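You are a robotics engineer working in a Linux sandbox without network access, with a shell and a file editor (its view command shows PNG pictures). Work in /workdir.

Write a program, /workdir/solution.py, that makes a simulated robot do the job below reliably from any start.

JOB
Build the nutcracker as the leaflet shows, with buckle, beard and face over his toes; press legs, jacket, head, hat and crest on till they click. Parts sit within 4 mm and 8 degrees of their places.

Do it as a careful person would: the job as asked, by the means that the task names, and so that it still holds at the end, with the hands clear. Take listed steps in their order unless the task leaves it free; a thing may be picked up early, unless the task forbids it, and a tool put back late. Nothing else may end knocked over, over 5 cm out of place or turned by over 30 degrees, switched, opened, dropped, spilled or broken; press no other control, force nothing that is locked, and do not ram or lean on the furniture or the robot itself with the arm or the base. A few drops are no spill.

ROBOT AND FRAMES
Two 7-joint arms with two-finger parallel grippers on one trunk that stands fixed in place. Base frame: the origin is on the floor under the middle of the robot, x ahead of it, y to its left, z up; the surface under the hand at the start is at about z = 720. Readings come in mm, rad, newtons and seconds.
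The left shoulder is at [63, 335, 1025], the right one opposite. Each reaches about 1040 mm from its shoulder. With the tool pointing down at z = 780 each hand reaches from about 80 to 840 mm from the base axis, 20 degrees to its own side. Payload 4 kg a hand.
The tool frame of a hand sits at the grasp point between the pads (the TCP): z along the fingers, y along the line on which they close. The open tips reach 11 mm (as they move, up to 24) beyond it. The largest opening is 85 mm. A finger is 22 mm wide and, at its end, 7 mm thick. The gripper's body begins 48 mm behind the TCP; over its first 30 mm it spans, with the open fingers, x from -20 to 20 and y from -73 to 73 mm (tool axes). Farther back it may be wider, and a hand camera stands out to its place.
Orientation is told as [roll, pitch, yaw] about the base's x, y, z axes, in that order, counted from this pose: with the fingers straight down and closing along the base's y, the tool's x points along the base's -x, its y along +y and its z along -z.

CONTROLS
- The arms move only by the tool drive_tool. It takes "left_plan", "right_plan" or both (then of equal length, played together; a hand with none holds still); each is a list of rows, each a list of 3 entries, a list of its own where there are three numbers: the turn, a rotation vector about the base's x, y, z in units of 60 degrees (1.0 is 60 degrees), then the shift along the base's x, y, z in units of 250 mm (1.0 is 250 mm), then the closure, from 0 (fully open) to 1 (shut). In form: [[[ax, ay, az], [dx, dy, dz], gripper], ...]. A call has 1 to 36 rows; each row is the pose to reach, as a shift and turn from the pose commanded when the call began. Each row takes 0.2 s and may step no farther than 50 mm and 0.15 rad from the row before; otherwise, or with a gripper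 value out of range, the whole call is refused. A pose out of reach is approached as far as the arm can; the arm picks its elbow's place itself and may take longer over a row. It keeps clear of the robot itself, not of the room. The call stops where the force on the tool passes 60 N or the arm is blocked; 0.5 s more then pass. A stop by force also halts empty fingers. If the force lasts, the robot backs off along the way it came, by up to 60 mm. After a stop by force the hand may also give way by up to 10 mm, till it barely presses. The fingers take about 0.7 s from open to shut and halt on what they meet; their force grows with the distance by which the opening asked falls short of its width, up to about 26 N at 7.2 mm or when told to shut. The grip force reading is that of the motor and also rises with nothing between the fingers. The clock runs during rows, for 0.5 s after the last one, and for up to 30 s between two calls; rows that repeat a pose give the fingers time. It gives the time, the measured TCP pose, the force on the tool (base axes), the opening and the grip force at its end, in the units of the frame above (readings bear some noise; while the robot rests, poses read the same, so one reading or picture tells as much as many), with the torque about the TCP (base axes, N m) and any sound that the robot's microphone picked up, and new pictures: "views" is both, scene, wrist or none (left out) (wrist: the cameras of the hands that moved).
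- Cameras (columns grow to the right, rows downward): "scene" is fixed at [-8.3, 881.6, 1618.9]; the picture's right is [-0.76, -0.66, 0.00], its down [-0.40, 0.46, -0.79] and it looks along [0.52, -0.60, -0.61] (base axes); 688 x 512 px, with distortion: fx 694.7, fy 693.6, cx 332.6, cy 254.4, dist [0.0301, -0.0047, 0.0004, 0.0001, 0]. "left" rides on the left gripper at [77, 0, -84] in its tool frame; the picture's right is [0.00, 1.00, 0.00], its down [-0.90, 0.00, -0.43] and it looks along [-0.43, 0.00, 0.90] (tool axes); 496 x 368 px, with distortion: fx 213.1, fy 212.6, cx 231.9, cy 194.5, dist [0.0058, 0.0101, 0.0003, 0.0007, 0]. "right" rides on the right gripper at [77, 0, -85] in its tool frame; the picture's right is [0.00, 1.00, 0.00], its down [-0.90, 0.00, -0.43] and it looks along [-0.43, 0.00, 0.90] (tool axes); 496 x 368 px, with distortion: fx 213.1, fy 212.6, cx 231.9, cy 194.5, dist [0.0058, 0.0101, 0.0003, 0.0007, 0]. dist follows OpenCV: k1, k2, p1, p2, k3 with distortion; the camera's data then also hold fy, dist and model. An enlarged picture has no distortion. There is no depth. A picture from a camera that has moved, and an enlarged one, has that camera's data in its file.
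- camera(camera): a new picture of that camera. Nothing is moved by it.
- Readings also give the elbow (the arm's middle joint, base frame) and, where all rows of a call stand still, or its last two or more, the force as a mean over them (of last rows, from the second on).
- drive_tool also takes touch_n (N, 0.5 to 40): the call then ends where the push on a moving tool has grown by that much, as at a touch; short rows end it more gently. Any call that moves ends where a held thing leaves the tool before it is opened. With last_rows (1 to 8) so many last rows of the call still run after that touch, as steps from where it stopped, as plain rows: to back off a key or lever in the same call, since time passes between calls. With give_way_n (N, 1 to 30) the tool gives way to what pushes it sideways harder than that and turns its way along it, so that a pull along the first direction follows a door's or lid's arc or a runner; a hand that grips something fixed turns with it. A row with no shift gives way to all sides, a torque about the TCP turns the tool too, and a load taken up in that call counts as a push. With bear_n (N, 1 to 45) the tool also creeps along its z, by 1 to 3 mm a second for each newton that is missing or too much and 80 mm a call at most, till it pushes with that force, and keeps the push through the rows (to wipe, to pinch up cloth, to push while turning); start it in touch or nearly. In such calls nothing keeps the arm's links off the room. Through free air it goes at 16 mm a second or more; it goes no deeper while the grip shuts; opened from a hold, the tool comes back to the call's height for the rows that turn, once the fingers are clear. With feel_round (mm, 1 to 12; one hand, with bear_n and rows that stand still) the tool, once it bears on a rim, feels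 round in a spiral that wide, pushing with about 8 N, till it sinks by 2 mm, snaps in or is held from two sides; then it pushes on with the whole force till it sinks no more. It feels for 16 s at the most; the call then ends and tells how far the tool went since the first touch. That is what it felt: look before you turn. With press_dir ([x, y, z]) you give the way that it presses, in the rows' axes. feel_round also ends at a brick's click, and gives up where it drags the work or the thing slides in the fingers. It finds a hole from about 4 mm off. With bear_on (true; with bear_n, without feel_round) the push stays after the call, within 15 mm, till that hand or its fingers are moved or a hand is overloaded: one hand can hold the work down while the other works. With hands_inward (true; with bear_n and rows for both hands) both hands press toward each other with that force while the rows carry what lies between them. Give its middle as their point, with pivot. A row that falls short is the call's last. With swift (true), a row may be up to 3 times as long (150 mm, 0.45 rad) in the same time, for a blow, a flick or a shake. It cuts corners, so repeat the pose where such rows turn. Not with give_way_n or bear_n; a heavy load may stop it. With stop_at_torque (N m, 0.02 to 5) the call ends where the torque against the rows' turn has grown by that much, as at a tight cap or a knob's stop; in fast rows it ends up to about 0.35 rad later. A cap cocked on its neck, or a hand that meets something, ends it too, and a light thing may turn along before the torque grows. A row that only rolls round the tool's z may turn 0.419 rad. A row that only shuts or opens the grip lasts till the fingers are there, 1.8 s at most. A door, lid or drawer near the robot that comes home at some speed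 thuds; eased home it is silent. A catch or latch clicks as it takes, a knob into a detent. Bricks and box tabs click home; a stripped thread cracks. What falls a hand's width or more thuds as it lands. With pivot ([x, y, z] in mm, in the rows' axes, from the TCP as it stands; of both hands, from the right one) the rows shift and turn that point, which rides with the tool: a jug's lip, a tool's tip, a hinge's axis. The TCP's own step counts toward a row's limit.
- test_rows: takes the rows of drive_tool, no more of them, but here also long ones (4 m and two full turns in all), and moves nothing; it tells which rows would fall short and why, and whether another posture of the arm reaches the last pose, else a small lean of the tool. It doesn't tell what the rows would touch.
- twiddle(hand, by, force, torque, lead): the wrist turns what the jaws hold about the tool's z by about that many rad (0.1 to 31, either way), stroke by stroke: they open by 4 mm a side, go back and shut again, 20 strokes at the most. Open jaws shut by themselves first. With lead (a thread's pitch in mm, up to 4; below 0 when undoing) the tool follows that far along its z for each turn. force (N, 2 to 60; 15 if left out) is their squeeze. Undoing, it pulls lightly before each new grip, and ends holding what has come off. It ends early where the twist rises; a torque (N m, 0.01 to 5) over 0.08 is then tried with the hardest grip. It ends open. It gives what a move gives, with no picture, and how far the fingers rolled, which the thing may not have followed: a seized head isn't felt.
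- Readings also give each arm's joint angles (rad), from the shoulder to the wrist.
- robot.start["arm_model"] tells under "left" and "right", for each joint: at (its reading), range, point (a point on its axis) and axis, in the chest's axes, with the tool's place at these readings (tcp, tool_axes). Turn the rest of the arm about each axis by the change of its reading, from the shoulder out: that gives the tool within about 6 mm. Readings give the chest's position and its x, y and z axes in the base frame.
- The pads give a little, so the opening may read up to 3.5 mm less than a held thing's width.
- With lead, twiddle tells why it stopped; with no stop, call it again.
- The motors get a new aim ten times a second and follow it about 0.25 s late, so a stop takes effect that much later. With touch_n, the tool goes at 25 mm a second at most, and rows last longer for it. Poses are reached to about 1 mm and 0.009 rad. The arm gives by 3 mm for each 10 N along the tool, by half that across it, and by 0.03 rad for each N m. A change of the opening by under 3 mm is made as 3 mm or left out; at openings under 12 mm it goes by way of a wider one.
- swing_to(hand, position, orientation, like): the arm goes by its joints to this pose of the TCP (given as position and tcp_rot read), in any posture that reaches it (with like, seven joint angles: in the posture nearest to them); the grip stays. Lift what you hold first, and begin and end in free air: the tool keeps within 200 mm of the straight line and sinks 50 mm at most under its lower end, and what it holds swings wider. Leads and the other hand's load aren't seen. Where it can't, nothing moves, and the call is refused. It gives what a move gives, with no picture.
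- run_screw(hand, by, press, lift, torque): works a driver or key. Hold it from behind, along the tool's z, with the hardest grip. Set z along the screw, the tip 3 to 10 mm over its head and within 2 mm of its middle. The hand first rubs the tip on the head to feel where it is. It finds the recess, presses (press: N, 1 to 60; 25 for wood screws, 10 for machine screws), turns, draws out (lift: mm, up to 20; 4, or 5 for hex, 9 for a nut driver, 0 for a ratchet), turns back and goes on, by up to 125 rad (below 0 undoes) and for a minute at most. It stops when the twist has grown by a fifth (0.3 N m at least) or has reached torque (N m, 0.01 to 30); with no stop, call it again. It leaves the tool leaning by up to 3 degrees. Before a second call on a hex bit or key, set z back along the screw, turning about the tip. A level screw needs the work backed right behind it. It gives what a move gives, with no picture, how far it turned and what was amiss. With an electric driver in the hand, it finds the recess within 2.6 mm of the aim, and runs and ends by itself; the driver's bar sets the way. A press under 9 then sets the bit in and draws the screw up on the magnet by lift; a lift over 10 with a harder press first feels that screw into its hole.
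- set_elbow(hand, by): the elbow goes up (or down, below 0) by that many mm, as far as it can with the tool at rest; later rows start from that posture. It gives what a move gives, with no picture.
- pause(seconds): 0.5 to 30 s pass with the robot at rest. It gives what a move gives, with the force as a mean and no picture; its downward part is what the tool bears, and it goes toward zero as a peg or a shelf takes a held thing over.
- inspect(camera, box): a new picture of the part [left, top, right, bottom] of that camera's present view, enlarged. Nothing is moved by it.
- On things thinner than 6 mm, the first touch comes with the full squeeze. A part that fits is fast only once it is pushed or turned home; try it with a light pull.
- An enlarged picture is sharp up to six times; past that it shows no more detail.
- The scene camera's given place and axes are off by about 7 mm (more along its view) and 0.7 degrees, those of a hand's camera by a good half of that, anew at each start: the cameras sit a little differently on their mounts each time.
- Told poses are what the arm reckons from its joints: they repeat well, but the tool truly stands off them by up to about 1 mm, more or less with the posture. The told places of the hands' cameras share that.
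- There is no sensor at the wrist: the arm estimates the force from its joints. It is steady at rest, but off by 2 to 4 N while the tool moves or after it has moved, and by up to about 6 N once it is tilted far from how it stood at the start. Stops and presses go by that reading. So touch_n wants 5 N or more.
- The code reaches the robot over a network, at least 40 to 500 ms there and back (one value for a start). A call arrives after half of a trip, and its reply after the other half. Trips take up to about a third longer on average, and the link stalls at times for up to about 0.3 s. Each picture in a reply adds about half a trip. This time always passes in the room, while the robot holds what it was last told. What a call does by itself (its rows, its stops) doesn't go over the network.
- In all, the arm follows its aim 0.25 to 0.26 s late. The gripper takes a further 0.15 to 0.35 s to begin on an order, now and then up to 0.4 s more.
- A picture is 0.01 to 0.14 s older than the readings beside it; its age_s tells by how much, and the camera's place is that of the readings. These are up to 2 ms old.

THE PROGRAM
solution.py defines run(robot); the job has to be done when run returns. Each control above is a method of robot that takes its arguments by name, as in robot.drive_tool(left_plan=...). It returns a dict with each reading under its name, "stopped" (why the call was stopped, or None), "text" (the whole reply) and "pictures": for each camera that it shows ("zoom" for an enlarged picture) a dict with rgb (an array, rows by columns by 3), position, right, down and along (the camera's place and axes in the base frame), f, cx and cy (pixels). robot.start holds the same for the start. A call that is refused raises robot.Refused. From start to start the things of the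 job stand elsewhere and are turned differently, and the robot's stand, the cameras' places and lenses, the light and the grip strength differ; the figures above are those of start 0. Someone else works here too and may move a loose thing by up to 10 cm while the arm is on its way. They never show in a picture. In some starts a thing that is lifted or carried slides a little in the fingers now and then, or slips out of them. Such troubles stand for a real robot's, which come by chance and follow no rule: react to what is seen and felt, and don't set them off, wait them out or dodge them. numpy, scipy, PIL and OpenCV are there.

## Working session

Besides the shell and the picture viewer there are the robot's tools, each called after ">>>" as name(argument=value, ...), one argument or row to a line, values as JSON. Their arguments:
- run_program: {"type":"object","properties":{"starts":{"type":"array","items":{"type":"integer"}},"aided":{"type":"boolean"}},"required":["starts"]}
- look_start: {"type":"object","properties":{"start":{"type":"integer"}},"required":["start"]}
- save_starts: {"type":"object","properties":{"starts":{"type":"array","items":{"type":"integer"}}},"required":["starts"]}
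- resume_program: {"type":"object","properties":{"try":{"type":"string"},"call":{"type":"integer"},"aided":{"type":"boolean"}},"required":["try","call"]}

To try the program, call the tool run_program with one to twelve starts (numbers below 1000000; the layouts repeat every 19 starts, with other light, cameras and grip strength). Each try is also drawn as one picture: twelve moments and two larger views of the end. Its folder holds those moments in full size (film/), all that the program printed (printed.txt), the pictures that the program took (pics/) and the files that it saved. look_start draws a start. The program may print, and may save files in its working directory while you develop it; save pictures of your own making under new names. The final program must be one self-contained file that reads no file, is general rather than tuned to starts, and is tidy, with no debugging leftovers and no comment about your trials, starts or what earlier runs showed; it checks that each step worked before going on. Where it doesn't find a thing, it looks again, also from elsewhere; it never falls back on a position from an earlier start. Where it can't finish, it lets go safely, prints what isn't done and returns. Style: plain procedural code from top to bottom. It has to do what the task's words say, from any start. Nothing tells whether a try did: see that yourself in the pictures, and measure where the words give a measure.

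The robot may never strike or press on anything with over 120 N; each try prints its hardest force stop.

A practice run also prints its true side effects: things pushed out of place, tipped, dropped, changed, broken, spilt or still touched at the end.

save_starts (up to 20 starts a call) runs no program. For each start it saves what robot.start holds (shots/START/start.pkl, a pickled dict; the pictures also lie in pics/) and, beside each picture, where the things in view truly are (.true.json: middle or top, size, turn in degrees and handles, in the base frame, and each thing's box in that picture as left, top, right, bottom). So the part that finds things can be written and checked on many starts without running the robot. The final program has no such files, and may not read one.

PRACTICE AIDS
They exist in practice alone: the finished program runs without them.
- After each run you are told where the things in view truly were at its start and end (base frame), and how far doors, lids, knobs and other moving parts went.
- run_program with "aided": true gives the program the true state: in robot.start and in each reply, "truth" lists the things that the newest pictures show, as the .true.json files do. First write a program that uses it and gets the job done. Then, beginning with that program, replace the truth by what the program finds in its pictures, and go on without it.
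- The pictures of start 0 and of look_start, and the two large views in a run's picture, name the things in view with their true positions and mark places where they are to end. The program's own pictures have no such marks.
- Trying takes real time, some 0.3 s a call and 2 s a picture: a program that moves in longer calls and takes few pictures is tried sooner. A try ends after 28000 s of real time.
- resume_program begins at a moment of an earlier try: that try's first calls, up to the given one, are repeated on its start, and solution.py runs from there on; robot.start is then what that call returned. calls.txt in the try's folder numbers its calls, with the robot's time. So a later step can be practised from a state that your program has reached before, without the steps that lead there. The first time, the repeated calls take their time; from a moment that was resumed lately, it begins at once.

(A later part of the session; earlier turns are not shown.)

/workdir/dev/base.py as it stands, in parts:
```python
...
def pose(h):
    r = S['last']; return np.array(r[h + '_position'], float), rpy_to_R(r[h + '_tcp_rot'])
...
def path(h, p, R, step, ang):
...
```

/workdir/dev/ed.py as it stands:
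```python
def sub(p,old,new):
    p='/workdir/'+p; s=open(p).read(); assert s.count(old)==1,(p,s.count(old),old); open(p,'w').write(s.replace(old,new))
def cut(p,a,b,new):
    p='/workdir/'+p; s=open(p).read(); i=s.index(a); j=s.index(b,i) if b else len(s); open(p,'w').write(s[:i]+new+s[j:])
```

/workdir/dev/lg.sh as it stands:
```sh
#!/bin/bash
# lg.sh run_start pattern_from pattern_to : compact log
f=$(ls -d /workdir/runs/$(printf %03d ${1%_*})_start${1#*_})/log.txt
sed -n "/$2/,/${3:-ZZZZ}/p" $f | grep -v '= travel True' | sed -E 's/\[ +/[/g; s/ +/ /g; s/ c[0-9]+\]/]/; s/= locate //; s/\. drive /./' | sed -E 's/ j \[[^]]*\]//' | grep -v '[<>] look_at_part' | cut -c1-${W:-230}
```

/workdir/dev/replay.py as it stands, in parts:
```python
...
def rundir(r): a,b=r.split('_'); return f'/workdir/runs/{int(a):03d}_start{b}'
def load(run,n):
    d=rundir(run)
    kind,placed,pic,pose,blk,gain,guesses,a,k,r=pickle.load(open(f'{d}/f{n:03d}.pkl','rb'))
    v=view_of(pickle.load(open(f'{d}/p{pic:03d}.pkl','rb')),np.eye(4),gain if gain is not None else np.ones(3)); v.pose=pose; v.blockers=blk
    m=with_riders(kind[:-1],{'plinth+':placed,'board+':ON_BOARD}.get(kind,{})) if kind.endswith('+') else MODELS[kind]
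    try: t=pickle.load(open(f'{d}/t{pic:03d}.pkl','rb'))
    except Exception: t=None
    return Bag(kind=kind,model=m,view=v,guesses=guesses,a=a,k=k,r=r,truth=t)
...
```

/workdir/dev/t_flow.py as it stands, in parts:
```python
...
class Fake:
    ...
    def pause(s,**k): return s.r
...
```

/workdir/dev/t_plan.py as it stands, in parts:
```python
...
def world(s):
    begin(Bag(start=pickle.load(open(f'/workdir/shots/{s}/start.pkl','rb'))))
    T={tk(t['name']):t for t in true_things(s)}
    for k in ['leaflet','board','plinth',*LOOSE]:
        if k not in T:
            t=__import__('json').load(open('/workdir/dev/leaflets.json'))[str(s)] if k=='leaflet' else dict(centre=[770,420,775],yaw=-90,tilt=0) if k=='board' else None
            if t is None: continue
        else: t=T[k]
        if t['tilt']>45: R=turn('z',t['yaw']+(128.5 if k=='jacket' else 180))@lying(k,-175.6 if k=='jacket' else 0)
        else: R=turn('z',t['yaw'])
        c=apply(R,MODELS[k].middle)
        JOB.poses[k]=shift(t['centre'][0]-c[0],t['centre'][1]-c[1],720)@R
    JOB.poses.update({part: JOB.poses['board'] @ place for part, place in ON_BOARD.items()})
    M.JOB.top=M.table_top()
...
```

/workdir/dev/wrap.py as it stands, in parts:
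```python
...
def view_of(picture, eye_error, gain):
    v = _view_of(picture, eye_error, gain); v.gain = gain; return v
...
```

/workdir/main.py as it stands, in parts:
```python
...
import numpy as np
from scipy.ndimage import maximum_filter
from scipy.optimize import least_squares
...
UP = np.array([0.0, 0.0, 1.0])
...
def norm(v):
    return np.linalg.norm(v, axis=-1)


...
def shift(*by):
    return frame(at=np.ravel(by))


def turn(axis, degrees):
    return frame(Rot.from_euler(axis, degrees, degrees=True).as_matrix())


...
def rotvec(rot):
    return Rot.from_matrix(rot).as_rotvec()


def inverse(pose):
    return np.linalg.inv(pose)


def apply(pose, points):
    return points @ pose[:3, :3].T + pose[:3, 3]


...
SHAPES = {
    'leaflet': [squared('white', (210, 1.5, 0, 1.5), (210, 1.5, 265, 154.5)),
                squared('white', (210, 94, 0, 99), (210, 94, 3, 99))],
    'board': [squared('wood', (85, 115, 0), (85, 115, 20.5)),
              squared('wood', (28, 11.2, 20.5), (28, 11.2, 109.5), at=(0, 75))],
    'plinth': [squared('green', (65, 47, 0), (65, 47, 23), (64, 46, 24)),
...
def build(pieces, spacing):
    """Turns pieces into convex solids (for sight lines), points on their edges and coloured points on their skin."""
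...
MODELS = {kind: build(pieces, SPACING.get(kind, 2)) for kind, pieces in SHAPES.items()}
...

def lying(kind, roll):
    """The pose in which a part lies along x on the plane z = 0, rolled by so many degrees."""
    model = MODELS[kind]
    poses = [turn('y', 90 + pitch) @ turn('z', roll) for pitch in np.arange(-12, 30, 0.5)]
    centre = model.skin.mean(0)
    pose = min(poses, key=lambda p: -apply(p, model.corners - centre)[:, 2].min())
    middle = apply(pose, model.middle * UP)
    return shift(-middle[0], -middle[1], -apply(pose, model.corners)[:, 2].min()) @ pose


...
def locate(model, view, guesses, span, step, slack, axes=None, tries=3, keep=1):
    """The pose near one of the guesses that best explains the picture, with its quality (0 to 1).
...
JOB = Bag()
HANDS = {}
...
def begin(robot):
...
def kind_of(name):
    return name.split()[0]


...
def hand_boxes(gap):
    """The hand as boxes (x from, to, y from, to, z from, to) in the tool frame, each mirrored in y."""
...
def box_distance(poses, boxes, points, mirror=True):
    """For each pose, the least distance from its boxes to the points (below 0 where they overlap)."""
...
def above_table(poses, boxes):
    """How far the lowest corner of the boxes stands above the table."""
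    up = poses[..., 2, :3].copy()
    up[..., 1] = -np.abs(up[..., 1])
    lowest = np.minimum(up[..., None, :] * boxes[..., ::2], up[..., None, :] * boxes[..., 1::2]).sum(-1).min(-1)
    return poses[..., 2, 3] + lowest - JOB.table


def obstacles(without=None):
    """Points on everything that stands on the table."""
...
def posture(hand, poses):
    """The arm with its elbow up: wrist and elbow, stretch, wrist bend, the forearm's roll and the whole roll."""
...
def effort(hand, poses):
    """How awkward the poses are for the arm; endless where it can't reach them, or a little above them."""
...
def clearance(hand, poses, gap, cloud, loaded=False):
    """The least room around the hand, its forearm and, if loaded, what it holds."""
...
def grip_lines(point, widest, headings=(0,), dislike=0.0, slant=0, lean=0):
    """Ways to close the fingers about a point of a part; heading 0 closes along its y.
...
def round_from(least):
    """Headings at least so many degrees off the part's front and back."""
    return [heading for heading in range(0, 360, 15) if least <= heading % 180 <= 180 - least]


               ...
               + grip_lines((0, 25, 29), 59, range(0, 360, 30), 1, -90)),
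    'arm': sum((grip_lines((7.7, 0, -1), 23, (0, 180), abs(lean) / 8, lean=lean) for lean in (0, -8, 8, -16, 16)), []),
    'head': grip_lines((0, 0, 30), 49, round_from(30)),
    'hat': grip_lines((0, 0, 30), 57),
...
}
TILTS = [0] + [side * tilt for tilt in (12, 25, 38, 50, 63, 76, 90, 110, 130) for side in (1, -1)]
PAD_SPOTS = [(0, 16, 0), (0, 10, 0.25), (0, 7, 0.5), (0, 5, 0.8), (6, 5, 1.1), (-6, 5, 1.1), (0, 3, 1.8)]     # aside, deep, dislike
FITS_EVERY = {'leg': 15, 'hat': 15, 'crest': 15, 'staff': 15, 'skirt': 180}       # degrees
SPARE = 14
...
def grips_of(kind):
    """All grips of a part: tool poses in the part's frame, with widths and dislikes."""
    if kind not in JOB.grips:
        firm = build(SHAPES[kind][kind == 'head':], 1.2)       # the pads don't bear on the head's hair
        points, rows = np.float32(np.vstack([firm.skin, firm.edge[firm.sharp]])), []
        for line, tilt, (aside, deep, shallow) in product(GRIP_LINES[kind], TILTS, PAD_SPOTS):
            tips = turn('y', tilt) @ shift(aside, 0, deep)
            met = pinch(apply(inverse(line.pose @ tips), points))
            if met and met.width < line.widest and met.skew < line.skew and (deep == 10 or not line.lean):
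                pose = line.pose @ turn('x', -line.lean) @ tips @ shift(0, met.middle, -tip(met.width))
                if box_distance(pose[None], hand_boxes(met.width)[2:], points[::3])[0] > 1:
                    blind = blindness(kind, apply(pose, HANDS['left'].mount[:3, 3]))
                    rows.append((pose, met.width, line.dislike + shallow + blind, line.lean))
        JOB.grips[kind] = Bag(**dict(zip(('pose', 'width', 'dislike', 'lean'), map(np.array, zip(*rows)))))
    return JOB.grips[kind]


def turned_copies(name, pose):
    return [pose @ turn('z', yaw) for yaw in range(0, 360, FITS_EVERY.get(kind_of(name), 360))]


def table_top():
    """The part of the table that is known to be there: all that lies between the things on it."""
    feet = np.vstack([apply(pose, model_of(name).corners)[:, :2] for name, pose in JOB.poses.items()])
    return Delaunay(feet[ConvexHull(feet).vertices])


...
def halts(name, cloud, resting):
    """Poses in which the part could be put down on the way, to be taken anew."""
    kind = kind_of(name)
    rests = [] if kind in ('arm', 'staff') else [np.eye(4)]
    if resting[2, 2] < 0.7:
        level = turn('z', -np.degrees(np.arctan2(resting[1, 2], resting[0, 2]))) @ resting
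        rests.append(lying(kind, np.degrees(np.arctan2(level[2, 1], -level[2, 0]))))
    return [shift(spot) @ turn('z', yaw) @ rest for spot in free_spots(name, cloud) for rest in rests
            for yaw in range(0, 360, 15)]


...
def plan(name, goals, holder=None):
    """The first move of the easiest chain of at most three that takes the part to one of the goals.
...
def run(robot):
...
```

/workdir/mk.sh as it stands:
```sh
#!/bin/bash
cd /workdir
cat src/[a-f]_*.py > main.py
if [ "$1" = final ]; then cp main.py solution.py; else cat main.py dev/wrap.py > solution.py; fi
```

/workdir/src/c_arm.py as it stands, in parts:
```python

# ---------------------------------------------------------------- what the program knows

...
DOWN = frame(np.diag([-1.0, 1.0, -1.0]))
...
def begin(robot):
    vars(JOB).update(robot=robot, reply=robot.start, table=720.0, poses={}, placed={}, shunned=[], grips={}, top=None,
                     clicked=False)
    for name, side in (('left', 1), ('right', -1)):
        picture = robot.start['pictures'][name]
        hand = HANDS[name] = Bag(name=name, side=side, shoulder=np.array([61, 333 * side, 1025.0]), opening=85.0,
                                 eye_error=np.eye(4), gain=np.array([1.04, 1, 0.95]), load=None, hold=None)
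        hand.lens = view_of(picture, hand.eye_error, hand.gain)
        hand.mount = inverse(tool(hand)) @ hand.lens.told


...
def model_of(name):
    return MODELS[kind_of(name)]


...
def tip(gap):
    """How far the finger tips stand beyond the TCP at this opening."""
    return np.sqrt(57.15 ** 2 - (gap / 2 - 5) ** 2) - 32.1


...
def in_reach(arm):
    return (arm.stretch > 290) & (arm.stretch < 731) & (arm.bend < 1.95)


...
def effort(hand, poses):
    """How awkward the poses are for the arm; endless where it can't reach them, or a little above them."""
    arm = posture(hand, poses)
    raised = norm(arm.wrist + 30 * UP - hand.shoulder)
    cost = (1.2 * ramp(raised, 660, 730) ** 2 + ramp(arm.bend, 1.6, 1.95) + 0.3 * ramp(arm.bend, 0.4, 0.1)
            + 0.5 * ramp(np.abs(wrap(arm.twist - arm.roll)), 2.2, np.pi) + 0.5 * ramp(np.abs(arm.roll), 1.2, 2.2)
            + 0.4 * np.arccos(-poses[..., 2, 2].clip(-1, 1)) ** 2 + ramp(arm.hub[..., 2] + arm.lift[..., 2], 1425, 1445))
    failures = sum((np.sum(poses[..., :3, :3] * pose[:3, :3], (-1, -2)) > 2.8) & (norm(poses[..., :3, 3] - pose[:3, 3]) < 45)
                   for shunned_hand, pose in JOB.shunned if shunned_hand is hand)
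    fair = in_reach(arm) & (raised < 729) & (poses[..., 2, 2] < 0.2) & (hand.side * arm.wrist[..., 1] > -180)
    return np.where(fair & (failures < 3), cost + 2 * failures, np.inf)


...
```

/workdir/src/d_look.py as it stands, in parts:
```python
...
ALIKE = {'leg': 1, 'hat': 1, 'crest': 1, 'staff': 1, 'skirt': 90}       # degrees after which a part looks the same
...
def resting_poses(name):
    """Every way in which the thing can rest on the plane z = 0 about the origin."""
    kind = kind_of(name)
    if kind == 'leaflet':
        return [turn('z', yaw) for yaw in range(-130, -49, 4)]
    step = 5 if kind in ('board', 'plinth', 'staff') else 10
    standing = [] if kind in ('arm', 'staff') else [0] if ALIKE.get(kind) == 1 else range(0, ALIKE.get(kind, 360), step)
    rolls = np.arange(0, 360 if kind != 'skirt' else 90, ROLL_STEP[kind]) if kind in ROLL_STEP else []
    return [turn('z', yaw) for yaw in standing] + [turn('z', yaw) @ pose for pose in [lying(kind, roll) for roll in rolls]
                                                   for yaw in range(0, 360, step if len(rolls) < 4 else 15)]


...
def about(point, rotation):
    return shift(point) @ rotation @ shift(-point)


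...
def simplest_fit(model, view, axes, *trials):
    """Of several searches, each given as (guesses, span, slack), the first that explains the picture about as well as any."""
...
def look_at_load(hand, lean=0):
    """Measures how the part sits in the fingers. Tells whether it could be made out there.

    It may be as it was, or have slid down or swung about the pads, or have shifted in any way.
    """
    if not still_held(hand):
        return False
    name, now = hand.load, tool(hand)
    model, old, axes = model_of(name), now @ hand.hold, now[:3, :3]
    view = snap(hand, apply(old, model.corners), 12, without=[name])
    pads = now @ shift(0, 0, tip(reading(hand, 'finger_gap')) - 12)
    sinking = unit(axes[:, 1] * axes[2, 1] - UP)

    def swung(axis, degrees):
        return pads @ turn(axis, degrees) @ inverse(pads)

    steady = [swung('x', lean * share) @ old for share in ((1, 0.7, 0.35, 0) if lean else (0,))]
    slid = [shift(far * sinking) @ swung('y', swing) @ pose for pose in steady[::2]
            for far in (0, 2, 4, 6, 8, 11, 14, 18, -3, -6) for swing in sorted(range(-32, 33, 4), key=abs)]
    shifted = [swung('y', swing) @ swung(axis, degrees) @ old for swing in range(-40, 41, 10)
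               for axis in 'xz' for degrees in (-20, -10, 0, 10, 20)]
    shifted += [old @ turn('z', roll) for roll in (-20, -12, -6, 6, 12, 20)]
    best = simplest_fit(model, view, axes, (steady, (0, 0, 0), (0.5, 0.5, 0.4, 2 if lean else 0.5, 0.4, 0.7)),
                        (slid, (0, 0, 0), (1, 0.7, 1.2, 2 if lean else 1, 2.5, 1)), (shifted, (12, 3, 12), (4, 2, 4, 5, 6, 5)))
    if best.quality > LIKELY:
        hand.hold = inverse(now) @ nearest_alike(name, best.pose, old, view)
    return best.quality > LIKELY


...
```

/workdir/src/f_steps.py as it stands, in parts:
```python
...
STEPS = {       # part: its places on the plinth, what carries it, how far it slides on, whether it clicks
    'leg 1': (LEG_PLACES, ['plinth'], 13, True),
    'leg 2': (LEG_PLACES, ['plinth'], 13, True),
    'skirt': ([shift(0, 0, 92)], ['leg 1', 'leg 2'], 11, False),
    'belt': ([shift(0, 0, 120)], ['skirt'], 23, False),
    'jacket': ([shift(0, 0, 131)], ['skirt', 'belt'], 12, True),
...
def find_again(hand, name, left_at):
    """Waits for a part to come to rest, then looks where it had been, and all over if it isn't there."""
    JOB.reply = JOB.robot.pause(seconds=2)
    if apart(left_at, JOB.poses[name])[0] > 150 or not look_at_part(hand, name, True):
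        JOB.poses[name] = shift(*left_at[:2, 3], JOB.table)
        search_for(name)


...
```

```bash
cd /workdir && cat > dev/t_state.py <<'E'
import sys,pickle,time,warnings; warnings.simplefilter('ignore'); sys.path.insert(0,'/workdir'); sys.path.insert(0,'/workdir/dev')
import main as M
from main import *
np.set_printoptions(precision=1,suppress=True,linewidth=200)
def load_state(run,part):
    r,s=run.split('_'); begin(Bag(start=pickle.load(open(f'/workdir/shots/{int(s)%19}/start.pkl','rb'))))
    call,job,hands=pickle.load(open(f'/workdir/runs/{int(r):03d}_start{s}/state_{part}.pkl','rb'))
    vars(JOB).update(job)
    for h in hands: vars(HANDS[h]).update(hands[h])
def takes(name,top=6):
    g=grips_of(kind_of(name)); cloud=obstacles(name); rows=[]
    for hand in HANDS.values():
        for st in turned_copies(name,JOB.poses[name]):
            P=st@g.pose; e=effort(hand,P)
            for i in np.flatnonzero(np.isfinite(e)):
                if above_table(P[i],hand_boxes(g.width[i]))<1.3: continue
                room=min(clearance(hand,np.array([P[i],shift(25*UP)@P[i]]),g.width[i],cloud).min(),clearance(hand,np.array([P[i]@shift(0,0,-f) for f in (0,30,60)]),min(85,g.width[i]+SPARE),cloud).min())
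                rb=min(box_distance(np.array([P[i]@shift(0,0,-f) for f in (0,30,60)]+[shift(25*UP)@P[i]]),hand_boxes(min(85,g.width[i]+SPARE)),cloud.points))
                rows.append((rb,room,hand.name,g.width[i],g.dislike[i],g.lean[i],e[i],posture(hand,P[i]).stretch,P[i][:3,2],P[i][:3,1]))
    rows.sort(key=lambda r:-r[0]); print(name,len(g.pose),'grips',len(rows),'reachable',sum(r[1]>1 for r in rows),'free')
    for r in rows[:top]: print('  box %.1f room %.1f %s w%.0f dis%.1f lean%d eff%.1f str%.0f'%r[:8],(r[8]*100).round(),(r[9]*100).round())
E
cat > /tmp/x.py <<'E'
import sys; sys.path.insert(0,'/workdir/dev')
from t_state import *
load_state('19_15','belt'); print(JOB.poses['belt'][:3,3],JOB.poses['board'][:3,3]); JOB.poses['belt'][:3,3]=[786.5,367.3,740.8]; takes('belt')
load_state('19_18','arm2'); print(JOB.poses['arm 2'][:3,3]); takes('arm 2'); JOB.poses['arm 2'][:3,3]=[833.5,464.6,828.4]; takes('arm 2')
load_state('19_4','crest'); takes('crest')
E
python3 /tmp/x.py
```

```text
[787.  367.4 740.2] [769.9 325.4 719.2]
belt 1872 grips 465 reachable 1 free
  box 1.1 room 1.1 left w52 dis1.1 lean0 eff1.4 str722 [   0.    0. -100.] [-24.  97.   0.]
  box 0.8 room 0.8 left w52 dis1.1 lean0 eff1.3 str723 [   0.    0. -100.] [-49.  87.   0.]
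  box 0.8 room 0.8 left w52 dis1.1 lean0 eff1.0 str723 [   0.    0. -100.] [ 49. -87.   0.]
  box 0.2 room 0.2 left w52 dis1.1 lean0 eff1.1 str724 [   0.    0. -100.] [72. 70.  0.]
  box 0.2 room 0.2 left w52 dis1.1 lean0 eff1.1 str724 [   0.    0. -100.] [-72. -70.   0.]
  box -0.2 room -0.2 left w52 dis1.1 lean0 eff1.1 str725 [   0.    0. -100.] [87. 49.  0.]
[832.6 465.2 829.4]
arm 2 388 grips 10 reachable 6 free
  box 4.9 room 1.4 left w22 dis2.2 lean-16 eff0.7 str703 [ 23.  39. -89.] [-96.  -7. -28.]
  box 4.9 room 1.4 left w22 dis4.2 lean16 eff0.7 str703 [ 23.  39. -89.] [96.  7. 28.]
  box 4.9 room -0.3 left w22 dis2.2 lean-16 eff1.0 str716 [ 18.  59. -79.] [-96.  -7. -28.]
  box 4.9 room -0.3 left w22 dis4.2 lean16 eff1.0 str716 [ 18.  59. -79.] [96.  7. 28.]
  box 4.3 room 1.5 left w22 dis2.2 lean-16 eff0.7 str707 [ 28.  -3. -96.] [-96.  -7. -28.]
  box 4.3 room 1.5 left w22 dis2.2 lean16 eff0.7 str707 [ 28.  -3. -96.] [96.  7. 28.]
arm 2 388 grips 10 reachable 2 free
  box 4.4 room 0.4 left w22 dis2.2 lean-16 eff0.7 str704 [ 23.  39. -89.] [-96.  -7. -28.]
  box 4.4 room 0.4 left w22 dis4.2 lean16 eff0.7 str704 [ 23.  39. -89.] [96.  7. 28.]
  box 3.9 room -1.1 left w22 dis2.2 lean-16 eff1.0 str717 [ 18.  59. -79.] [-96.  -7. -28.]
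  box 3.9 room -1.1 left w22 dis4.2 lean16 eff1.0 str717 [ 18.  59. -79.] [96.  7. 28.]
  box 3.1 room 1.0 left w22 dis2.2 lean-16 eff0.7 str707 [ 28.  -3. -96.] [-96.  -7. -28.]
  box 3.1 room 1.0 left w22 dis2.2 lean16 eff0.7 str707 [ 28.  -3. -96.] [96.  7. 28.]
crest 884 grips 0 reachable 0 free
```

```bash
cd /workdir && cat >> dev/t_state.py <<'E'
def why(name,pose,gap):
    out=[]
    for other in JOB.poses:
        if other==name: continue
        pts=np.float32(apply(JOB.poses[other],model_of(other).skin))
        for k,b in enumerate(hand_boxes(gap)):
            d=box_distance(pose[None],b[None],pts)[0]
            if d<9: out.append(f'{other}/b{k}:{d:.1f}')
    return out
E
cat > /tmp/x.py <<'E'
import sys; sys.path.insert(0,'/workdir/dev')
from t_state import *
load_state('19_15','belt'); B=JOB.poses['belt']
for h in range(30,360,15):
    P=B@shift(0,0,8)@turn('z',h)@DOWN@shift(0,0,5-tip(52))
    print(h,P[2,3].round(),posture(HANDS['left'],P).stretch.round(),why('belt',P,66))
E
python3 /tmp/x.py
```

```text
30 764.0 728.0 ['board/b0:6.8', 'staff/b2:1.3', 'staff/b3:1.3', 'staff/b4:1.3', 'staff/b5:6.5', 'staff/b9:6.1', 'arm 2/b2:4.3', 'arm 2/b3:3.3', 'arm 2/b4:3.3']
45 764.0 728.0 ['board/b0:6.8', 'staff/b5:3.7', 'staff/b9:6.1']
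60 764.0 728.0 ['board/b0:6.8', 'staff/b6:3.5', 'staff/b9:6.1']
75 764.0 728.0 ['board/b0:6.8', 'staff/b8:-2.6', 'staff/b9:6.1']
90 764.0 728.0 ['board/b0:6.8', 'staff/b8:-14.0', 'staff/b9:6.1']
105 764.0 728.0 ['board/b0:6.8', 'staff/b8:-10.1', 'staff/b9:6.1']
120 764.0 728.0 ['board/b0:6.8', 'board/b2:5.5', 'board/b3:4.7', 'board/b4:4.7', 'staff/b6:7.5', 'staff/b8:2.8', 'staff/b9:6.1']
135 764.0 728.0 ['board/b0:6.8', 'board/b2:-2.4', 'board/b3:-2.9', 'board/b4:-2.9', 'staff/b6:4.0', 'staff/b9:6.1', 'arm 2/b2:5.2', 'arm 2/b3:1.0', 'arm 2/b4:1.0']
150 764.0 728.0 ['board/b0:6.8', 'board/b2:-7.2', 'board/b3:-8.1', 'board/b4:-8.1', 'staff/b3:7.8', 'staff/b5:2.9', 'staff/b9:6.1', 'arm 2/b2:-0.7', 'arm 2/b3:-8.4', 'arm 2/b4:-4.7']
165 764.0 728.0 ['board/b0:6.8', 'board/b2:-6.7', 'board/b3:-8.5', 'board/b4:-8.4', 'staff/b1:8.3', 'staff/b2:-4.0', 'staff/b3:-4.0', 'staff/b4:-4.0', 'staff/b5:8.7', 'staff/b9:6.8', 'arm 2/b2:-8.8', 'arm 2/b3:-11.0', 'arm 2/b4:-10.4']
180 764.0 728.0 ['board/b0:6.8', 'board/b2:-3.0', 'board/b3:-3.0', 'board/b4:-3.0', 'staff/b1:8.6', 'staff/b2:-12.3', 'staff/b3:-14.4', 'staff/b4:-11.4', 'staff/b9:8.5', 'arm 2/b2:-8.1', 'arm 2/b3:-10.9', 'arm 2/b4:-10.6']
195 764.0 728.0 ['board/b0:6.8', 'staff/b1:7.9', 'staff/b2:-12.0', 'staff/b3:-13.0', 'staff/b4:-11.3', 'staff/b9:8.9', 'arm 2/b2:-6.0', 'arm 2/b3:-11.1', 'arm 2/b4:-7.4']
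210 764.0 728.0 ['board/b0:6.8', 'staff/b2:1.3', 'staff/b3:1.3', 'staff/b4:1.3', 'staff/b5:6.5', 'arm 2/b2:4.3', 'arm 2/b3:3.3', 'arm 2/b4:3.3']
225 764.0 728.0 ['board/b0:6.8', 'staff/b5:3.7']
240 764.0 728.0 ['board/b0:6.8', 'staff/b6:3.5', 'staff/b7:7.4']
255 764.0 728.0 ['board/b0:6.8', 'staff/b7:-2.7']
270 764.0 728.0 ['board/b0:6.8', 'staff/b7:-2.6']
285 764.0 728.0 ['board/b0:6.8', 'staff/b7:-3.0']
300 764.0 728.0 ['board/b0:6.8', 'board/b2:5.5', 'board/b3:4.7', 'board/b4:4.7', 'staff/b6:7.5', 'staff/b7:-0.3']
315 764.0 728.0 ['board/b0:6.8', 'board/b2:-2.4', 'board/b3:-2.9', 'board/b4:-2.9', 'staff/b6:4.0', 'arm 2/b2:5.2', 'arm 2/b3:1.0', 'arm 2/b4:1.0']
330 764.0 728.0 ['board/b0:6.8', 'board/b2:-7.2', 'board/b3:-8.1', 'board/b4:-8.1', 'staff/b3:7.8', 'staff/b5:2.9', 'arm 2/b2:-0.7', 'arm 2/b3:-8.4', 'arm 2/b4:-4.7']
345 764.0 728.0 ['board/b0:6.8', 'board/b2:-6.7', 'board/b3:-8.5', 'board/b4:-8.4', 'staff/b1:8.3', 'staff/b2:-4.0', 'staff/b3:-4.0', 'staff/b4:-4.0', 'staff/b5:8.7', 'arm 2/b2:-8.8', 'arm 2/b3:-11.0', 'arm 2/b4:-10.4']
```

```bash
cd /workdir && cat > /tmp/x.py <<'E'
import sys; sys.path.insert(0,'/workdir/dev')
from t_state import *
for kind in STEPS:
    if kind.endswith('2'): continue
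    kind=kind_of(kind); m=MODELS[kind]; c=m.skin.mean(0)
    for roll in ([0] if ALIKE.get(kind)==1 else [0,45] if kind=='skirt' else [0,45,90,135,180,270]):
        P=np.arange(-89,90,0.5); H=np.array([-apply(turn('y',90+p)@turn('z',roll),m.corners-c)[:,2].min() for p in P])
        mins=[i for i in range(1,len(P)-1) if H[i]<=H[i-1] and H[i]<H[i+1]]
        def depth(i):
            l=i
            while l>0 and H[l-1]>=H[l]: l-=1
            r=i
            while r<len(P)-1 and H[r+1]>=H[r]: r+=1
            return min(H[l],H[r])-H[i]
        L=lying(kind,roll)
        print(kind,roll,'now %.1f'%(np.degrees(np.arccos(L[2,2]))-90),[(float(P[i]),round(float(H[i]),1),round(float(depth(i)),1)) for i in mins])
E
python3 /tmp/x.py
```

```text
leg 0 now -1.5 [(-1.5, 13.0, 25.4)]
skirt 0 now 11.5 [(11.5, 26.8, 0.5), (36.5, 26.5, 0.7)]
skirt 45 now 11.5 [(11.5, 26.8, 0.5), (29.5, 27.1, 0.2)]
belt 0 now 29.5 [(0.0, 26.0, 0.4)]
belt 45 now 29.5 [(0.0, 25.3, 0.4)]
belt 90 now 29.5 [(0.0, 27.1, 0.5)]
belt 135 now 29.5 [(0.0, 25.2, 0.4)]
belt 180 now 29.5 [(0.0, 26.0, 0.4)]
belt 270 now 29.5 [(0.0, 27.1, 0.4)]
jacket 0 now -3.0 [(-3.0, 26.7, 9.6), (48.5, 36.0, 0.3)]
jacket 45 now -7.0 [(-7.0, 30.3, 11.9), (60.0, 42.0, 1.8)]
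jacket 90 now -7.5 [(-10.5, 32.3, 0.0), (-7.5, 32.3, 0.0), (64.0, 42.0, 1.8)]
jacket 135 now -7.0 [(-7.0, 30.3, 11.9), (60.0, 42.0, 1.8)]
jacket 180 now -3.0 [(-3.0, 26.8, 9.6), (48.5, 36.0, 0.3)]
jacket 270 now 10.5 [(10.5, 34.0, 2.1), (48.5, 34.9, 1.3)]
arm 0 now -2.0 [(-2.0, 14.3, 18.7)]
arm 45 now -6.0 [(-6.0, 15.8, 18.6)]
arm 90 now -1.5 [(-1.5, 10.3, 21.3)]
arm 135 now -12.0 [(-15.0, 16.7, 20.8)]
arm 180 now -12.0 [(-16.0, 16.9, 20.1)]
arm 270 now -1.5 [(-1.5, 10.2, 21.3)]
head 0 now 8.5 [(8.5, 26.5, 3.5), (59.0, 28.1, 1.9)]
head 45 now 1.0 [(1.0, 25.3, 5.4), (59.5, 28.6, 1.9)]
head 90 now 17.0 [(-23.5, 31.6, 1.1), (17.0, 29.5, 1.6), (59.5, 28.8, 1.8)]
head 135 now 1.0 [(1.0, 25.3, 5.4), (59.5, 28.6, 1.9)]
head 180 now 8.5 [(8.5, 26.6, 3.4), (59.0, 28.2, 1.9)]
head 270 now 8.5 [(8.5, 25.2, 3.8), (59.0, 27.5, 1.5)]
hat 0 now -3.0 [(-3.0, 27.1, 6.2), (70.0, 27.1, 1.0)]
crest 0 now -1.5 [(-1.5, 9.3, 5.9)]
staff 0 now -1.5 [(-1.5, 7.4, 68.6)]
```

```bash
cd /workdir && python3 - <<'E'
import sys; sys.path.insert(0,'dev')
from ed import *
cut('src/b_vision.py','def lying','# ------','''def firm_pieces(kind):
    """The pieces that bear on things; the head's hair gives."""
    return SHAPES[kind][kind == 'head':]


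def lying(kind, roll):
    """The poses in which a part can lie along x on the plane z = 0, rolled by so many degrees; the most level first."""
    model, corners = MODELS[kind], np.vstack([rings.reshape(-1, 3) for _, rings in firm_pieces(kind)])
    pitches = np.arange(-20, 80, 0.5)
    poses = [turn('y', 90 + pitch) @ turn('z', roll) for pitch in pitches]
    heights = np.array([-apply(pose, corners - model.skin.mean(0))[:, 2].min() for pose in poses])
    steady = [i for i in np.flatnonzero(heights == minimum_filter(heights, 25)) if 0 < i < len(poses) - 1]
    return [shift(*-apply(poses[i], model.middle * UP)[:2], -apply(poses[i], corners)[:, 2].min()) @ poses[i]
            for i in sorted(steady, key=lambda i: abs(pitches[i]))]


''')
sub('src/a_shapes.py',"import maximum_filter","import maximum_filter, minimum_filter")
sub('src/d_look.py',"""    return [turn('z', yaw) for yaw in standing] + [turn('z', yaw) @ pose for pose in [lying(kind, roll) for roll in rolls]
                                                   for yaw in range(0, 360, step if len(rolls) < 4 else 15)]
""","""    lies = [pose for roll in rolls for pose in lying(kind, roll)[:1 + (name in JOB.fallen)]]
    return ([turn('z', yaw) for yaw in standing]
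            + [turn('z', yaw) @ pose for pose in lies for yaw in range(0, 360, step if len(lies) < 4 else 15)])
""")
sub('src/c_arm.py',"clicked=False)","fallen=set(), clicked=False)")
sub('src/c_arm.py',"(arm.stretch < 731)","(arm.stretch < 733.5)")
sub('src/c_arm.py',"(raised < 729)","(raised < 733)")
sub('src/f_steps.py',"""    JOB.reply = JOB.robot.pause(seconds=2)
""","""    JOB.fallen.add(name)
    JOB.reply = JOB.robot.pause(seconds=2)
""")
sub('src/e_plan.py',"firm = build(SHAPES[kind][kind == 'head':], 1.2)       # the pads don't bear on the head's hair","firm = build(firm_pieces(kind), 1.2)")
sub('src/e_plan.py',"""    'arm': sum((grip_lines((7.7, 0, -1), 23, (0, 180), abs(lean) / 8, lean=lean) for lean in (0, -8, 8, -16, 16)), []),
""","""    'arm': (sum((grip_lines((9.5, 0, -1), 23, (0, 180), abs(lean) / 5, lean=lean) for lean in (0, -8, 8, -16, 16)), [])
            + grip_lines((7.7, 0, -22), 21.5, round_from(0), 1)),
""")
sub('src/e_plan.py',"for tilt in (12, 25,","for tilt in (5, 12, 25,")
cut('src/e_plan.py','def turned_copies','def table_top','''def roll_of(pose):
    """How far a lying part is rolled about its own axis."""
    return np.degrees(np.arctan2(pose[2, 1], -pose[2, 0]))


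def turned_copies(name, pose):
    """The poses in which the part would do as well; a round one that lies gets its y axis level."""
    step = FITS_EVERY.get(kind_of(name), 360)
    first = -roll_of(pose) if step < 90 and pose[2, 2] < 0.7 else 0
    return [pose @ turn('z', first + yaw) for yaw in range(0, 360, step)]


''')
cut('src/e_plan.py',"    if resting[2, 2] < 0.7:\n        level","    return [shift(spot)","""    if resting[2, 2] < 0.7:
        rests += [lying(kind, roll)[0] for roll in ((0, 180) if kind == 'arm' else (roll_of(turned_copies(name, resting)[0]),))]
""")
sub('dev/t_plan.py',"lying(k,-175.6 if k=='jacket' else 0)","lying(k,-175.6 if k=='jacket' else 0)[0]")
E
./mk.sh; cat > dev/t_jit.py <<'E'
"""Planner under jittered poses: least room at take/leave, NONE counts."""
import sys,time,warnings; warnings.simplefilter('ignore'); sys.path.insert(0,'/workdir'); sys.path.insert(0,'/workdir/dev')
import main as M
from main import *
from t_plan import world
rng=np.random.default_rng(int(time.time())); G={}
def jit(T,s,a): return shift(*rng.normal(0,s,2),rng.normal(0,0.5))@about(T[:3,3],turn('z',rng.normal(0,a)))@T
def sim(s,only,n):
    res={}
    for k in range(n):
        world(s); JOB.grips=G
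        for name in list(JOB.poses):
            JOB.poses[name]=jit(JOB.poses[name],2 if name=='leaflet' else 1,0.5 if name in('leaflet','board') else 1.5)
            if name=='crest': JOB.poses[name]=JOB.poses[name]@turn('z',rng.uniform(0,360))
        for name in STEPS:
            places=[p for p in STEPS[name][0] if all(p is not t for t in JOB.placed.values())]
            options=[(p,c) for p in places for c in turned_copies(name,p)]; place=places[0]; txt=''
            for _ in range(4 if not only or kind_of(name) in only else 0):
                m=plan(name,[JOB.poses['plinth']@c for _,c in options])
                if m is None: txt+='NONE'; break
                room=clearance(m.hand,m.grasp[None],min(m.width+SPARE,85),obstacles(name))[0]
                txt+=f"{m.hand.name[0]}{m.width:.0f}/{np.degrees(np.arccos(-m.grasp[2,2].clip(-1,1))):.0f}{'L%d'%abs(m.lean) if m.lean else ''}r{room:.0f}"+('+' if m.goal is None else '')
                JOB.poses[name]=m.end
                if m.goal is not None: place=options[m.goal][0]; break
            JOB.placed[name]=place; JOB.poses[name]=JOB.poses['plinth']@place
            if txt: res.setdefault(name,[]).append(txt)
    print(s,' | '.join(f"{k[:3]}: "+(' '.join(v) if '-v' in sys.argv or any('NONE' in x for x in v) else v[0]) for k,v in res.items()),flush=True)
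if __name__=='__main__':
    only=[a for a in sys.argv[1:] if a.isalpha()]; n=next((int(a[2:]) for a in sys.argv if a.startswith('-n')),4)
    for s in [int(a) for a in sys.argv[1:] if a.isdigit()] or range(19): sim(s,only,n)
E
export OMP_NUM_THREADS=1; (time python3 dev/t_jit.py 15 18 3 belt arm -v) > /tmp/o1.txt 2>&1 & python3 dev/t_jit.py 4 10 12 13 17 crest -v; wait; cat /tmp/o1.txt
```

```text
4 cre: r28/21r2+l19/1r5 r28/41r3+l19/1r5 r28/41r3+r19/1r5 r28/41r3+l19/1r5
10 cre: r28/15r3+r19/1r5 r28/15r4+r19/1r5 r28/15r4+r19/1r5 r19/15r2
12 cre: r19/21r4+r19/1r5 r19/21r5+r19/1r5 r19/21r4+r19/1r5 r19/21r4+r19/1r5
13 cre: r19/21r4+r19/1r5 r19/15r2 r19/21r3+r19/1r5 r19/15r1
17 cre: r19/21r3+l19/1r5 r19/21r4+l19/1r5 r19/15r2 r19/22r4+r19/1r5
15 bel: l52/0r4 l52/0r5 l52/0r2 l52/0r6 | arm: l22/17L8r6 l22/17L8r5 l22/16L16r1 l22/17L8r4 | arm: l22/18L16r5 l22/18L16r5 l22/18L16r6 l22/18L16r5
18 bel: l52/0r5 l52/0r4 l52/0r3 l52/0r5 | arm: l22/16L16r4 l22/16L16r3 l22/16L16r3 l22/16L16r5 | arm: l22/18L16r5 l22/18L16r6 l22/16L16r6 l22/18L16r4
3 bel: l52/0r4 l52/0r6 l52/0r4 l52/0r6 | arm: l22/8L8r5 l22/8L8r5 l22/8L8r5 l22/8L8r6 | arm: l22/8L8r5 l22/12L8r5 l22/8L8r6 l22/8L8r4

real	0m53.093s
user	0m52.688s
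sys	0m0.076s
```

```bash
cd /workdir && W=170 dev/lg.sh 19_18 'fit_part arm 1' 'fit_part arm 2' | grep -v '> \|test:' ; cat > /tmp/x.py <<'E'
import sys; sys.path.insert(0,'/workdir/dev')
from t_state import *
load_state('19_18','arm2'); JOB.fallen=set(); g=grips_of('arm'); k=g.width<21.4; print(k.sum())
JOB.grips['arm']=Bag(**{a:v[k] for a,v in vars(g).items()}); takes('arm 2')
E
python3 /tmp/x.py
```

```text
[195 t342] = plan arm 1 left w21.8 lean16 tilt 16 at [832.8 390.1 842.2] goal 0 end [620.6 168.1 909.1][0. 0. 164.7]
[197 t342] .l 14 [814.5 385.8 904.4] F [0.2 0.2 -0.9] gap 36.0 
[198 t349] f79 p70 arm q0.87 e0.84 c0.93 n3 [836.4 398.8 830.5][-0.4 1.5 -86.8] ERR [0.1 0.7 0.6] yaw 0 tilt 2/3
[199 t349] .l 16 {'touch_n': 10} [833.3 390.9 844.1] F [0.3 -1.2 0. ] gap 36.0 
[200 t354] f80 p71 arm q0.89 e0.85 c0.94 n3 [836. 399.3 831.2][-0.5 1.1 -86.6] ERR [-0.3 0.9 1.4] yaw 0 tilt 1/3
[201 t354] .l 2 [832.5 390.8 844.3] F [0.8 0. -2.8] gap 36.0 
[202 t356] .l 1 [831.4 390.2 846.6] F [-2.7 -1.2 1.2] gap 22.8 
[203 t357] .l 6 [832.6 391.4 872.1] F [2. -0.8 -2.3] gap 22.4 
[204 t359] f81 p72 arm q0.60 e0.46 c0.88 n4 [836.7 400.2 857.3][0.9 1.4 -86.9] ERR [-6.8 1. -0.6] yaw -1 tilt 2/13
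[204 t359] f82 p72 arm q0.71 e0.60 c0.90 n340 [837. 398.9 853.7][-3.4 -27.2 -94.8] ERR [-10.4 -16.8 -0.3] yaw -9 tilt 27/13
[204 t359] f83 p72 arm q0.83 e0.74 c0.98 n96 [840.4 390.6 846.4][9.3 -8.2 -88.4] ERR [2.1 -14.2 -10.7] yaw -2 tilt 12/13
[204 t359] = look_at_load True hold [1.7 0.6 -26.8][-6.3 -9.3 0.8]
[204 t359] = plan arm 1 left w22.8 lean0 tilt 11 at [619. 172.2 935.6] goal 0 end [620.6 168.1 909.1][0. 0. 164.7]
[206 t359] .l 24 [640.3 264.6 941. ] F [1.9 0.4 0.3] gap 22.4 
[207 t367] .l 17 [585.4 181.1 973. ] F [1.2 0.3 -0.2] gap 22.4 
[208 t372] f84 p73 arm q0.73 e0.60 c0.97 n1 [587.6 177.6 947.2][0.1 -0.2 164.5] ERR [-12.5 4.6 -12.7] yaw -1 tilt 0/12
[208 t372] f85 p73 arm q0.76 e0.66 c0.94 n170 [590.9 176.7 952. ][1.9 11.6 165.8] ERR [-2.6 0.9 -7.2] yaw 1 tilt 12/12
[208 t372] f86 p73 arm q0.86 e0.82 c0.93 n96 [593.5 177.2 959. ][2.7 10.8 165.1] ERR [-0.7 0.9 -0.2] yaw 0 tilt 11/12
[208 t372] = look_at_load True hold [-6.4 -0. -15.3][-3.6 1.4 0.1]
[208 t372] < holds_steady False
[208 t372] = plan arm 1 left w22.8 lean0 tilt 4 at [615.1 170.6 924.6] goal 0 end [620.6 168.1 909.1][0. 0. 164.7]
[210 t372] .l 6 [580.8 180.4 962.4] F [2.4 -0.8 -1.8] gap 22.4 
[211 t376] f87 p74 arm q0.87 e0.83 c0.94 n1 [586.6 177.9 946.8][0. 0.1 164.9] ERR [-0.3 0.9 -0.1] yaw -0 tilt 0/1
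[211 t376] = look_at_load True hold [-6.7 -0.1 -15.4][-3.6 1.6 0.2]
[211 t376] < holds_steady True
[212 t376] f88 p75 plinth+ q0.78 e0.74 c0.86 n3 [652.4 159.3 720.4][-0.1 0.1 164. ] ERR [0.4 0.3 0.9] yaw 1 tilt 0/0
[212 t376] = measure_figure [620.6 168.1 909. ][0. 0.1 164.1]
[214 t376] .l 6 [615.3 169.9 943.8] F [0.1 -1.2 -1.3] gap 22.4 
[215 t380] f89 p76 arm q0.88 e0.82 c0.99 n1 [621.1 167.5 928.3][0.4 0.2 164.5] ERR [0.2 1.2 0.4] yaw 0 tilt 0/1
[215 t380] = look_at_load True hold [-6.7 -0.2 -15.3][-3.2 1.7 0.3]
[215 t380] < holds_steady True
[216 t380] .l 2 [614.6 170.9 941.5] F [1.3 0.5 -1.4] gap 22.4 
[217 t382] .l 9 {'touch_n': 8} [614.4 171.1 925.1] F [1.2 -0.2 2.4] gap 22.4 
[218 t384] .l 1 [614.1 171.2 923.3] F [0.7 1.3 0. ] gap 36.8 
[219 t386] .l 8 [616.2 173.9 988.5] F [0.6 0.7 -2.6] gap 36.8 
[219 t388] < put_on on
[221 t388] .l 9 [560.4 151.1 973.6] F [0.3 -0.7 -1.8] gap 36.8 
[222 t392] .l 6 [535.8 142.8 967.5] F [2.4 -0.8 -0.6] gap 36.8 
[223 t394] f90 p77 arm q0.84 e0.79 c0.92 n1 [620.5 168.8 908.1][-0.2 5.3 165.4] ERR [1.7 1.1 -0.6] yaw 1 tilt 5/4
[223 t394] f91 p77 arm q0.84 e0.79 c0.91 n1 [621.5 168.8 907.6][-0.2 5.7 164.9] ERR [2.8 1. -1.2] yaw 1 tilt 6/4
[223 t394] = look_at_place [620.5 168.8 908.1][-0.2 5.3 165.4] high -1.1 right True
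[223 t394] < make_sure True
750
arm 2 750 grips 75 reachable 0 free
  box 1.2 room -0.2 left w20 dis2.8 lean0 eff1.6 str729 [ 49. -77. -41.] [-84. -55.   3.]
  box 1.2 room -0.2 left w20 dis2.8 lean0 eff1.6 str729 [ 49. -77. -41.] [84. 55. -3.]
  box 1.1 room -0.0 left w20 dis2.1 lean0 eff1.6 str730 [ 49. -77. -41.] [-84. -55.   3.]
  box 1.1 room -0.0 left w20 dis2.1 lean0 eff1.6 str730 [ 49. -77. -41.] [84. 55. -3.]
  box 0.9 room -0.2 left w20 dis4.1 lean0 eff1.5 str728 [ 42. -67. -61.] [-84. -55.   3.]
  box 0.9 room -0.2 left w20 dis2.1 lean0 eff1.5 str728 [ 42. -67. -61.] [84. 55. -3.]
```

```bash
cd /workdir && cat dev/replay.py; cat > /tmp/x.py <<'E'
import sys; sys.path.insert(0,'/workdir/dev')
from replay import *
import pickle
np.set_printoptions(precision=1,suppress=True,linewidth=200)
for run,n,good in (('19_18',81,None),('18_3',70,72)):
    kind,placed,pic,vp,bl,gain,guesses,a,k,r=pickle.load(open(f'{rundir(run)}/f{n:03d}.pkl','rb'))
    view=view_of(pickle.load(open(f'{rundir(run)}/p{pic:03d}.pkl','rb')),np.eye(4),gain); view.pose=vp; view.blockers=bl
    T=[t for t in pickle.load(open(f'{rundir(run)}/t{pic:03d}.pkl','rb')) if t['name'].endswith('arm')]
    m=MODELS['arm']; t=min(T,key=lambda t:norm(apply(guesses[0],m.middle)-t['centre'])); print(t['centre'],t['tilt'],t['yaw'],a[:3])
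    axes=a[3]
    for g in guesses:
        for span,slack in (((0,0,0),a[2]),((3,1.5,3),(1.5,0.7,1.5,2,2,1)),((4.5,1.5,4.5),(2,1,2,3,3,2))):
            f=locate(m,view,[g],span,1.5,slack,axes)
            print('  guess',apply(g,m.middle)-t['centre'],'-> q%.2f'%f.quality,apply(f.pose,m.middle)-t['centre'],(f.pose[:3,3]-g[:3,3])@axes,np.degrees(rotvec(f.pose[:3,:3]@g[:3,:3].T))@axes)
E
python3 /tmp/x.py
```

```text
import pickle,sys,glob,numpy as np
sys.path.insert(0,'/workdir')
import main as M
from main import *
np.set_printoptions(precision=1,suppress=True,linewidth=200)
def rundir(r): a,b=r.split('_'); return f'/workdir/runs/{int(a):03d}_start{b}'
def load(run,n):
    d=rundir(run)
    kind,placed,pic,pose,blk,gain,guesses,a,k,r=pickle.load(open(f'{d}/f{n:03d}.pkl','rb'))
    v=view_of(pickle.load(open(f'{d}/p{pic:03d}.pkl','rb')),np.eye(4),gain if gain is not None else np.ones(3)); v.pose=pose; v.blockers=blk
    m=with_riders(kind[:-1],{'plinth+':placed,'board+':ON_BOARD}.get(kind,{})) if kind.endswith('+') else MODELS[kind]
    try: t=pickle.load(open(f'{d}/t{pic:03d}.pkl','rb'))
    except Exception: t=None
    return Bag(kind=kind,model=m,view=v,guesses=guesses,a=a,k=k,r=r,truth=t)
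def overlay(model,pose,view,scale=1):
    im=(255*(view.rgb/255)**0.8).astype(np.uint8)
    im=cv2.resize(im,None,fx=scale,fy=scale,interpolation=cv2.INTER_CUBIC)
    for u,v in project(view,apply(pose,visible(model,pose,view,900).edge))[0]: cv2.circle(im,(int((u+.5)*scale),int((v+.5)*scale)),scale//2,(0,255,0),-1 if scale>1 else 1)
    return im[...,::-1]
def ev(f,p):
    e=evidence(f.model,p,f.view); return f'e{e[0]/e[1]:.2f} c{e[2]/e[3]:.2f} n{e[1]:.0f}'
[844.0, 400.0, 823.0] 13 -86.0 ((0, 0, 0), 1.5, (0.5, 0.5, 0.4, 2, 0.4, 0.7))
  guess [-17.8   0.7  -0.1] -> q0.43 [-17.8   1.1  -0.3] [ 0.6 -0.3 -0. ] [-0.6 -0.1 -0.3]
  guess [-17.8   0.7  -0.1] -> q0.45 [-16.5  -1.3  -3. ] [-2.9 -0.3  2.6] [-1.3  1.1  0.7]
  guess [-17.8   0.7  -0.1] -> q0.46 [-16.3  -1.3  -3. ] [-2.9 -0.3  2.7] [-1.6  1.   1. ]
  guess [-14.7   0.9  -0.8] -> q0.43 [-14.3   1.2  -0.7] [ 0.2  0.  -0.1] [-0.7  0.   0.4]
  guess [-14.7   0.9  -0.8] -> q0.45 [-14.3   1.7  -0.1] [ 0.6 -0.1 -0.8] [-1.1  0.4 -0.3]
  guess [-14.7   0.9  -0.8] -> q0.46 [-14.3   2.3   1. ] [ 1.3  0.1 -1.9] [-1.4  0.7 -0.7]
  guess [-10.9   1.1  -1.2] -> q0.45 [-11.3   1.   -1.1] [-0.2 -0.  -0. ] [ 0.5 -0.1  0.5]
  guess [-10.9   1.1  -1.2] -> q0.52 [-10.1  -0.4  -1.2] [-1.9  0.1 -0.1] [-1.1  0.5  0.3]
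  guess [-10.9   1.1  -1.2] -> q0.47 [-12.3   2.7   0.5] [ 1.   0.1 -1.6] [1.5 1.  0.7]
  guess [-7.2  1.3 -1.2] -> q0.60 [-6.8  1.  -0.6] [-0.4 -0.  -0.6] [-0.9  0.   0.2]
  guess [-7.2  1.3 -1.2] -> q0.70 [-4.3 -1.4 -1. ] [-1.5  0.1 -0.1] [-4.4 -2.5  0.9]
  guess [-7.2  1.3 -1.2] -> q0.76 [-3.4 -1.7 -0.9] [-1.5  0.2 -0.1] [-5.8 -3.   0.6]
[799.0, 278.0, 825.0] 8 -96.0 (array([0, 0, 0]), 1.5, (0.5, 0.5, 0.4, 2, 0.4, 0.7))
  guess [-7.6  2.7 -1.4] -> q0.48 [-7.   2.9 -1.3] [-0.4  0.  -0.2] [ 0.9 -0.1 -0.4]
  guess [-7.6  2.7 -1.4] -> q0.49 [-6.9  3.4 -1.4] [-0.5  0.1 -0. ] [ 1.  -0.6 -0.7]
  guess [-7.6  2.7 -1.4] -> q0.50 [-7.3  3.1 -1.3] [-0.5  0.3 -0.2] [ 1.  -0.6 -2. ]
  guess [-6.1  2.5 -1.6] -> q0.55 [-5.5  2.5 -1.4] [-0.4  0.1 -0.2] [ 1.2  0.3 -0.8]
  guess [-6.1  2.5 -1.6] -> q0.56 [-5.5  2.3 -1.5] [-0.4  0.2 -0.2] [ 1.3  0.7 -1.3]
  guess [-6.1  2.5 -1.6] -> q0.57 [-5.7  1.9 -1.1] [-0.1  0.5 -0.6] [ 1.5  0.4 -2.7]
  guess [-4.3  2.3 -1.6] -> q0.55 [-5.2  2.6 -1.6] [-0.5  0.1 -0. ] [-1.3  0.4 -0.4]
  guess [-4.3  2.3 -1.6] -> q0.56 [-5.4  1.8 -1.1] [-0.2  0.2 -0.5] [-1.2  1.  -0.9]
  guess [-4.3  2.3 -1.6] -> q0.57 [-5.7  1.5 -0.8] [ 0.1  0.5 -0.9] [-1.   0.9 -2.7]
  guess [-2.6  2.1 -1.6] -> q0.68 [-0.9  2.3 -1.1] [-0.4  0.5 -0.5] [ 3.7 -0.1 -0.9]
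  guess [-2.6  2.1 -1.6] -> q0.73 [-0.6  2.1 -0.9] [-0.2  0.6 -0.7] [ 4.5 -0.2 -1.2]
  guess [-2.6  2.1 -1.6] -> q0.79 [-0.5  1.7 -0.6] [ 0.   0.8 -1. ] [ 5.1  0.  -1.5]
```

```bash
cd /workdir && python3 - <<'E'
import sys; sys.path.insert(0,'dev')
from ed import *
sub('src/d_look.py',"steady = [swung('x', lean * share) @ old for share in ((1, 0.7, 0.35, 0) if lean else (0,))]","steady = [swung('x', -lean * share) @ old for share in ((1, 0.8, 0.55, 0.3, 0) if lean else (0,))]")
sub('src/d_look.py',"""    best = simplest_fit(model, view, axes, (steady, (0, 0, 0), (0.5, 0.5, 0.4, 2 if lean else 0.5, 0.4, 0.7)),
""","""    slack = (1, 0.7, 1, 2, 2, 1) if lean else (0.5, 0.5, 0.4, 0.5, 0.4, 0.7)
    best = simplest_fit(model, view, axes, (steady, (0, 0, 0), slack),
""")
E
./mk.sh; cat > /tmp/x.py <<'E'
import sys; sys.path.insert(0,'/workdir/dev')
from replay import *
for run,n in (('19_18',81),('18_3',70)):
    f=load(run,n); m=f.model; t=min([t for t in f.truth if t['name'].endswith('arm')],key=lambda t:norm(apply(f.guesses[0],m.middle)-t['centre']))
    old=f.guesses[3]; G=[old@inverse(g)@old for g in f.guesses]
    r=locate(m,f.view,G,(0,0,0),1.5,(1,0.7,1,2,2,1),f.a[3],keep=4); print(r.quality,apply(r.pose,m.middle)-t['centre'])
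E
python3 /tmp/x.py; export OMP_NUM_THREADS=1; (python3 dev/t_jit.py 0 2 4 6 8 10 12 14 16 18 -n3 > /tmp/o1.txt 2>&1 & python3 dev/t_jit.py 1 3 5 7 9 11 13 15 17 -n3 > /tmp/o2.txt 2>&1; wait); cat /tmp/o1.txt /tmp/o2.txt | sort -n | sed 's/leg: [^|]*| //g'
```

```text
0.7836972221218671 [1.8 1.5 1.1]
0.903701331185767 [ 1.1  1.2 -0.4]
Still running in the background as job /tmp/bash_jobs.1000/b4b0e2b3cac6 (pid 5089).
```

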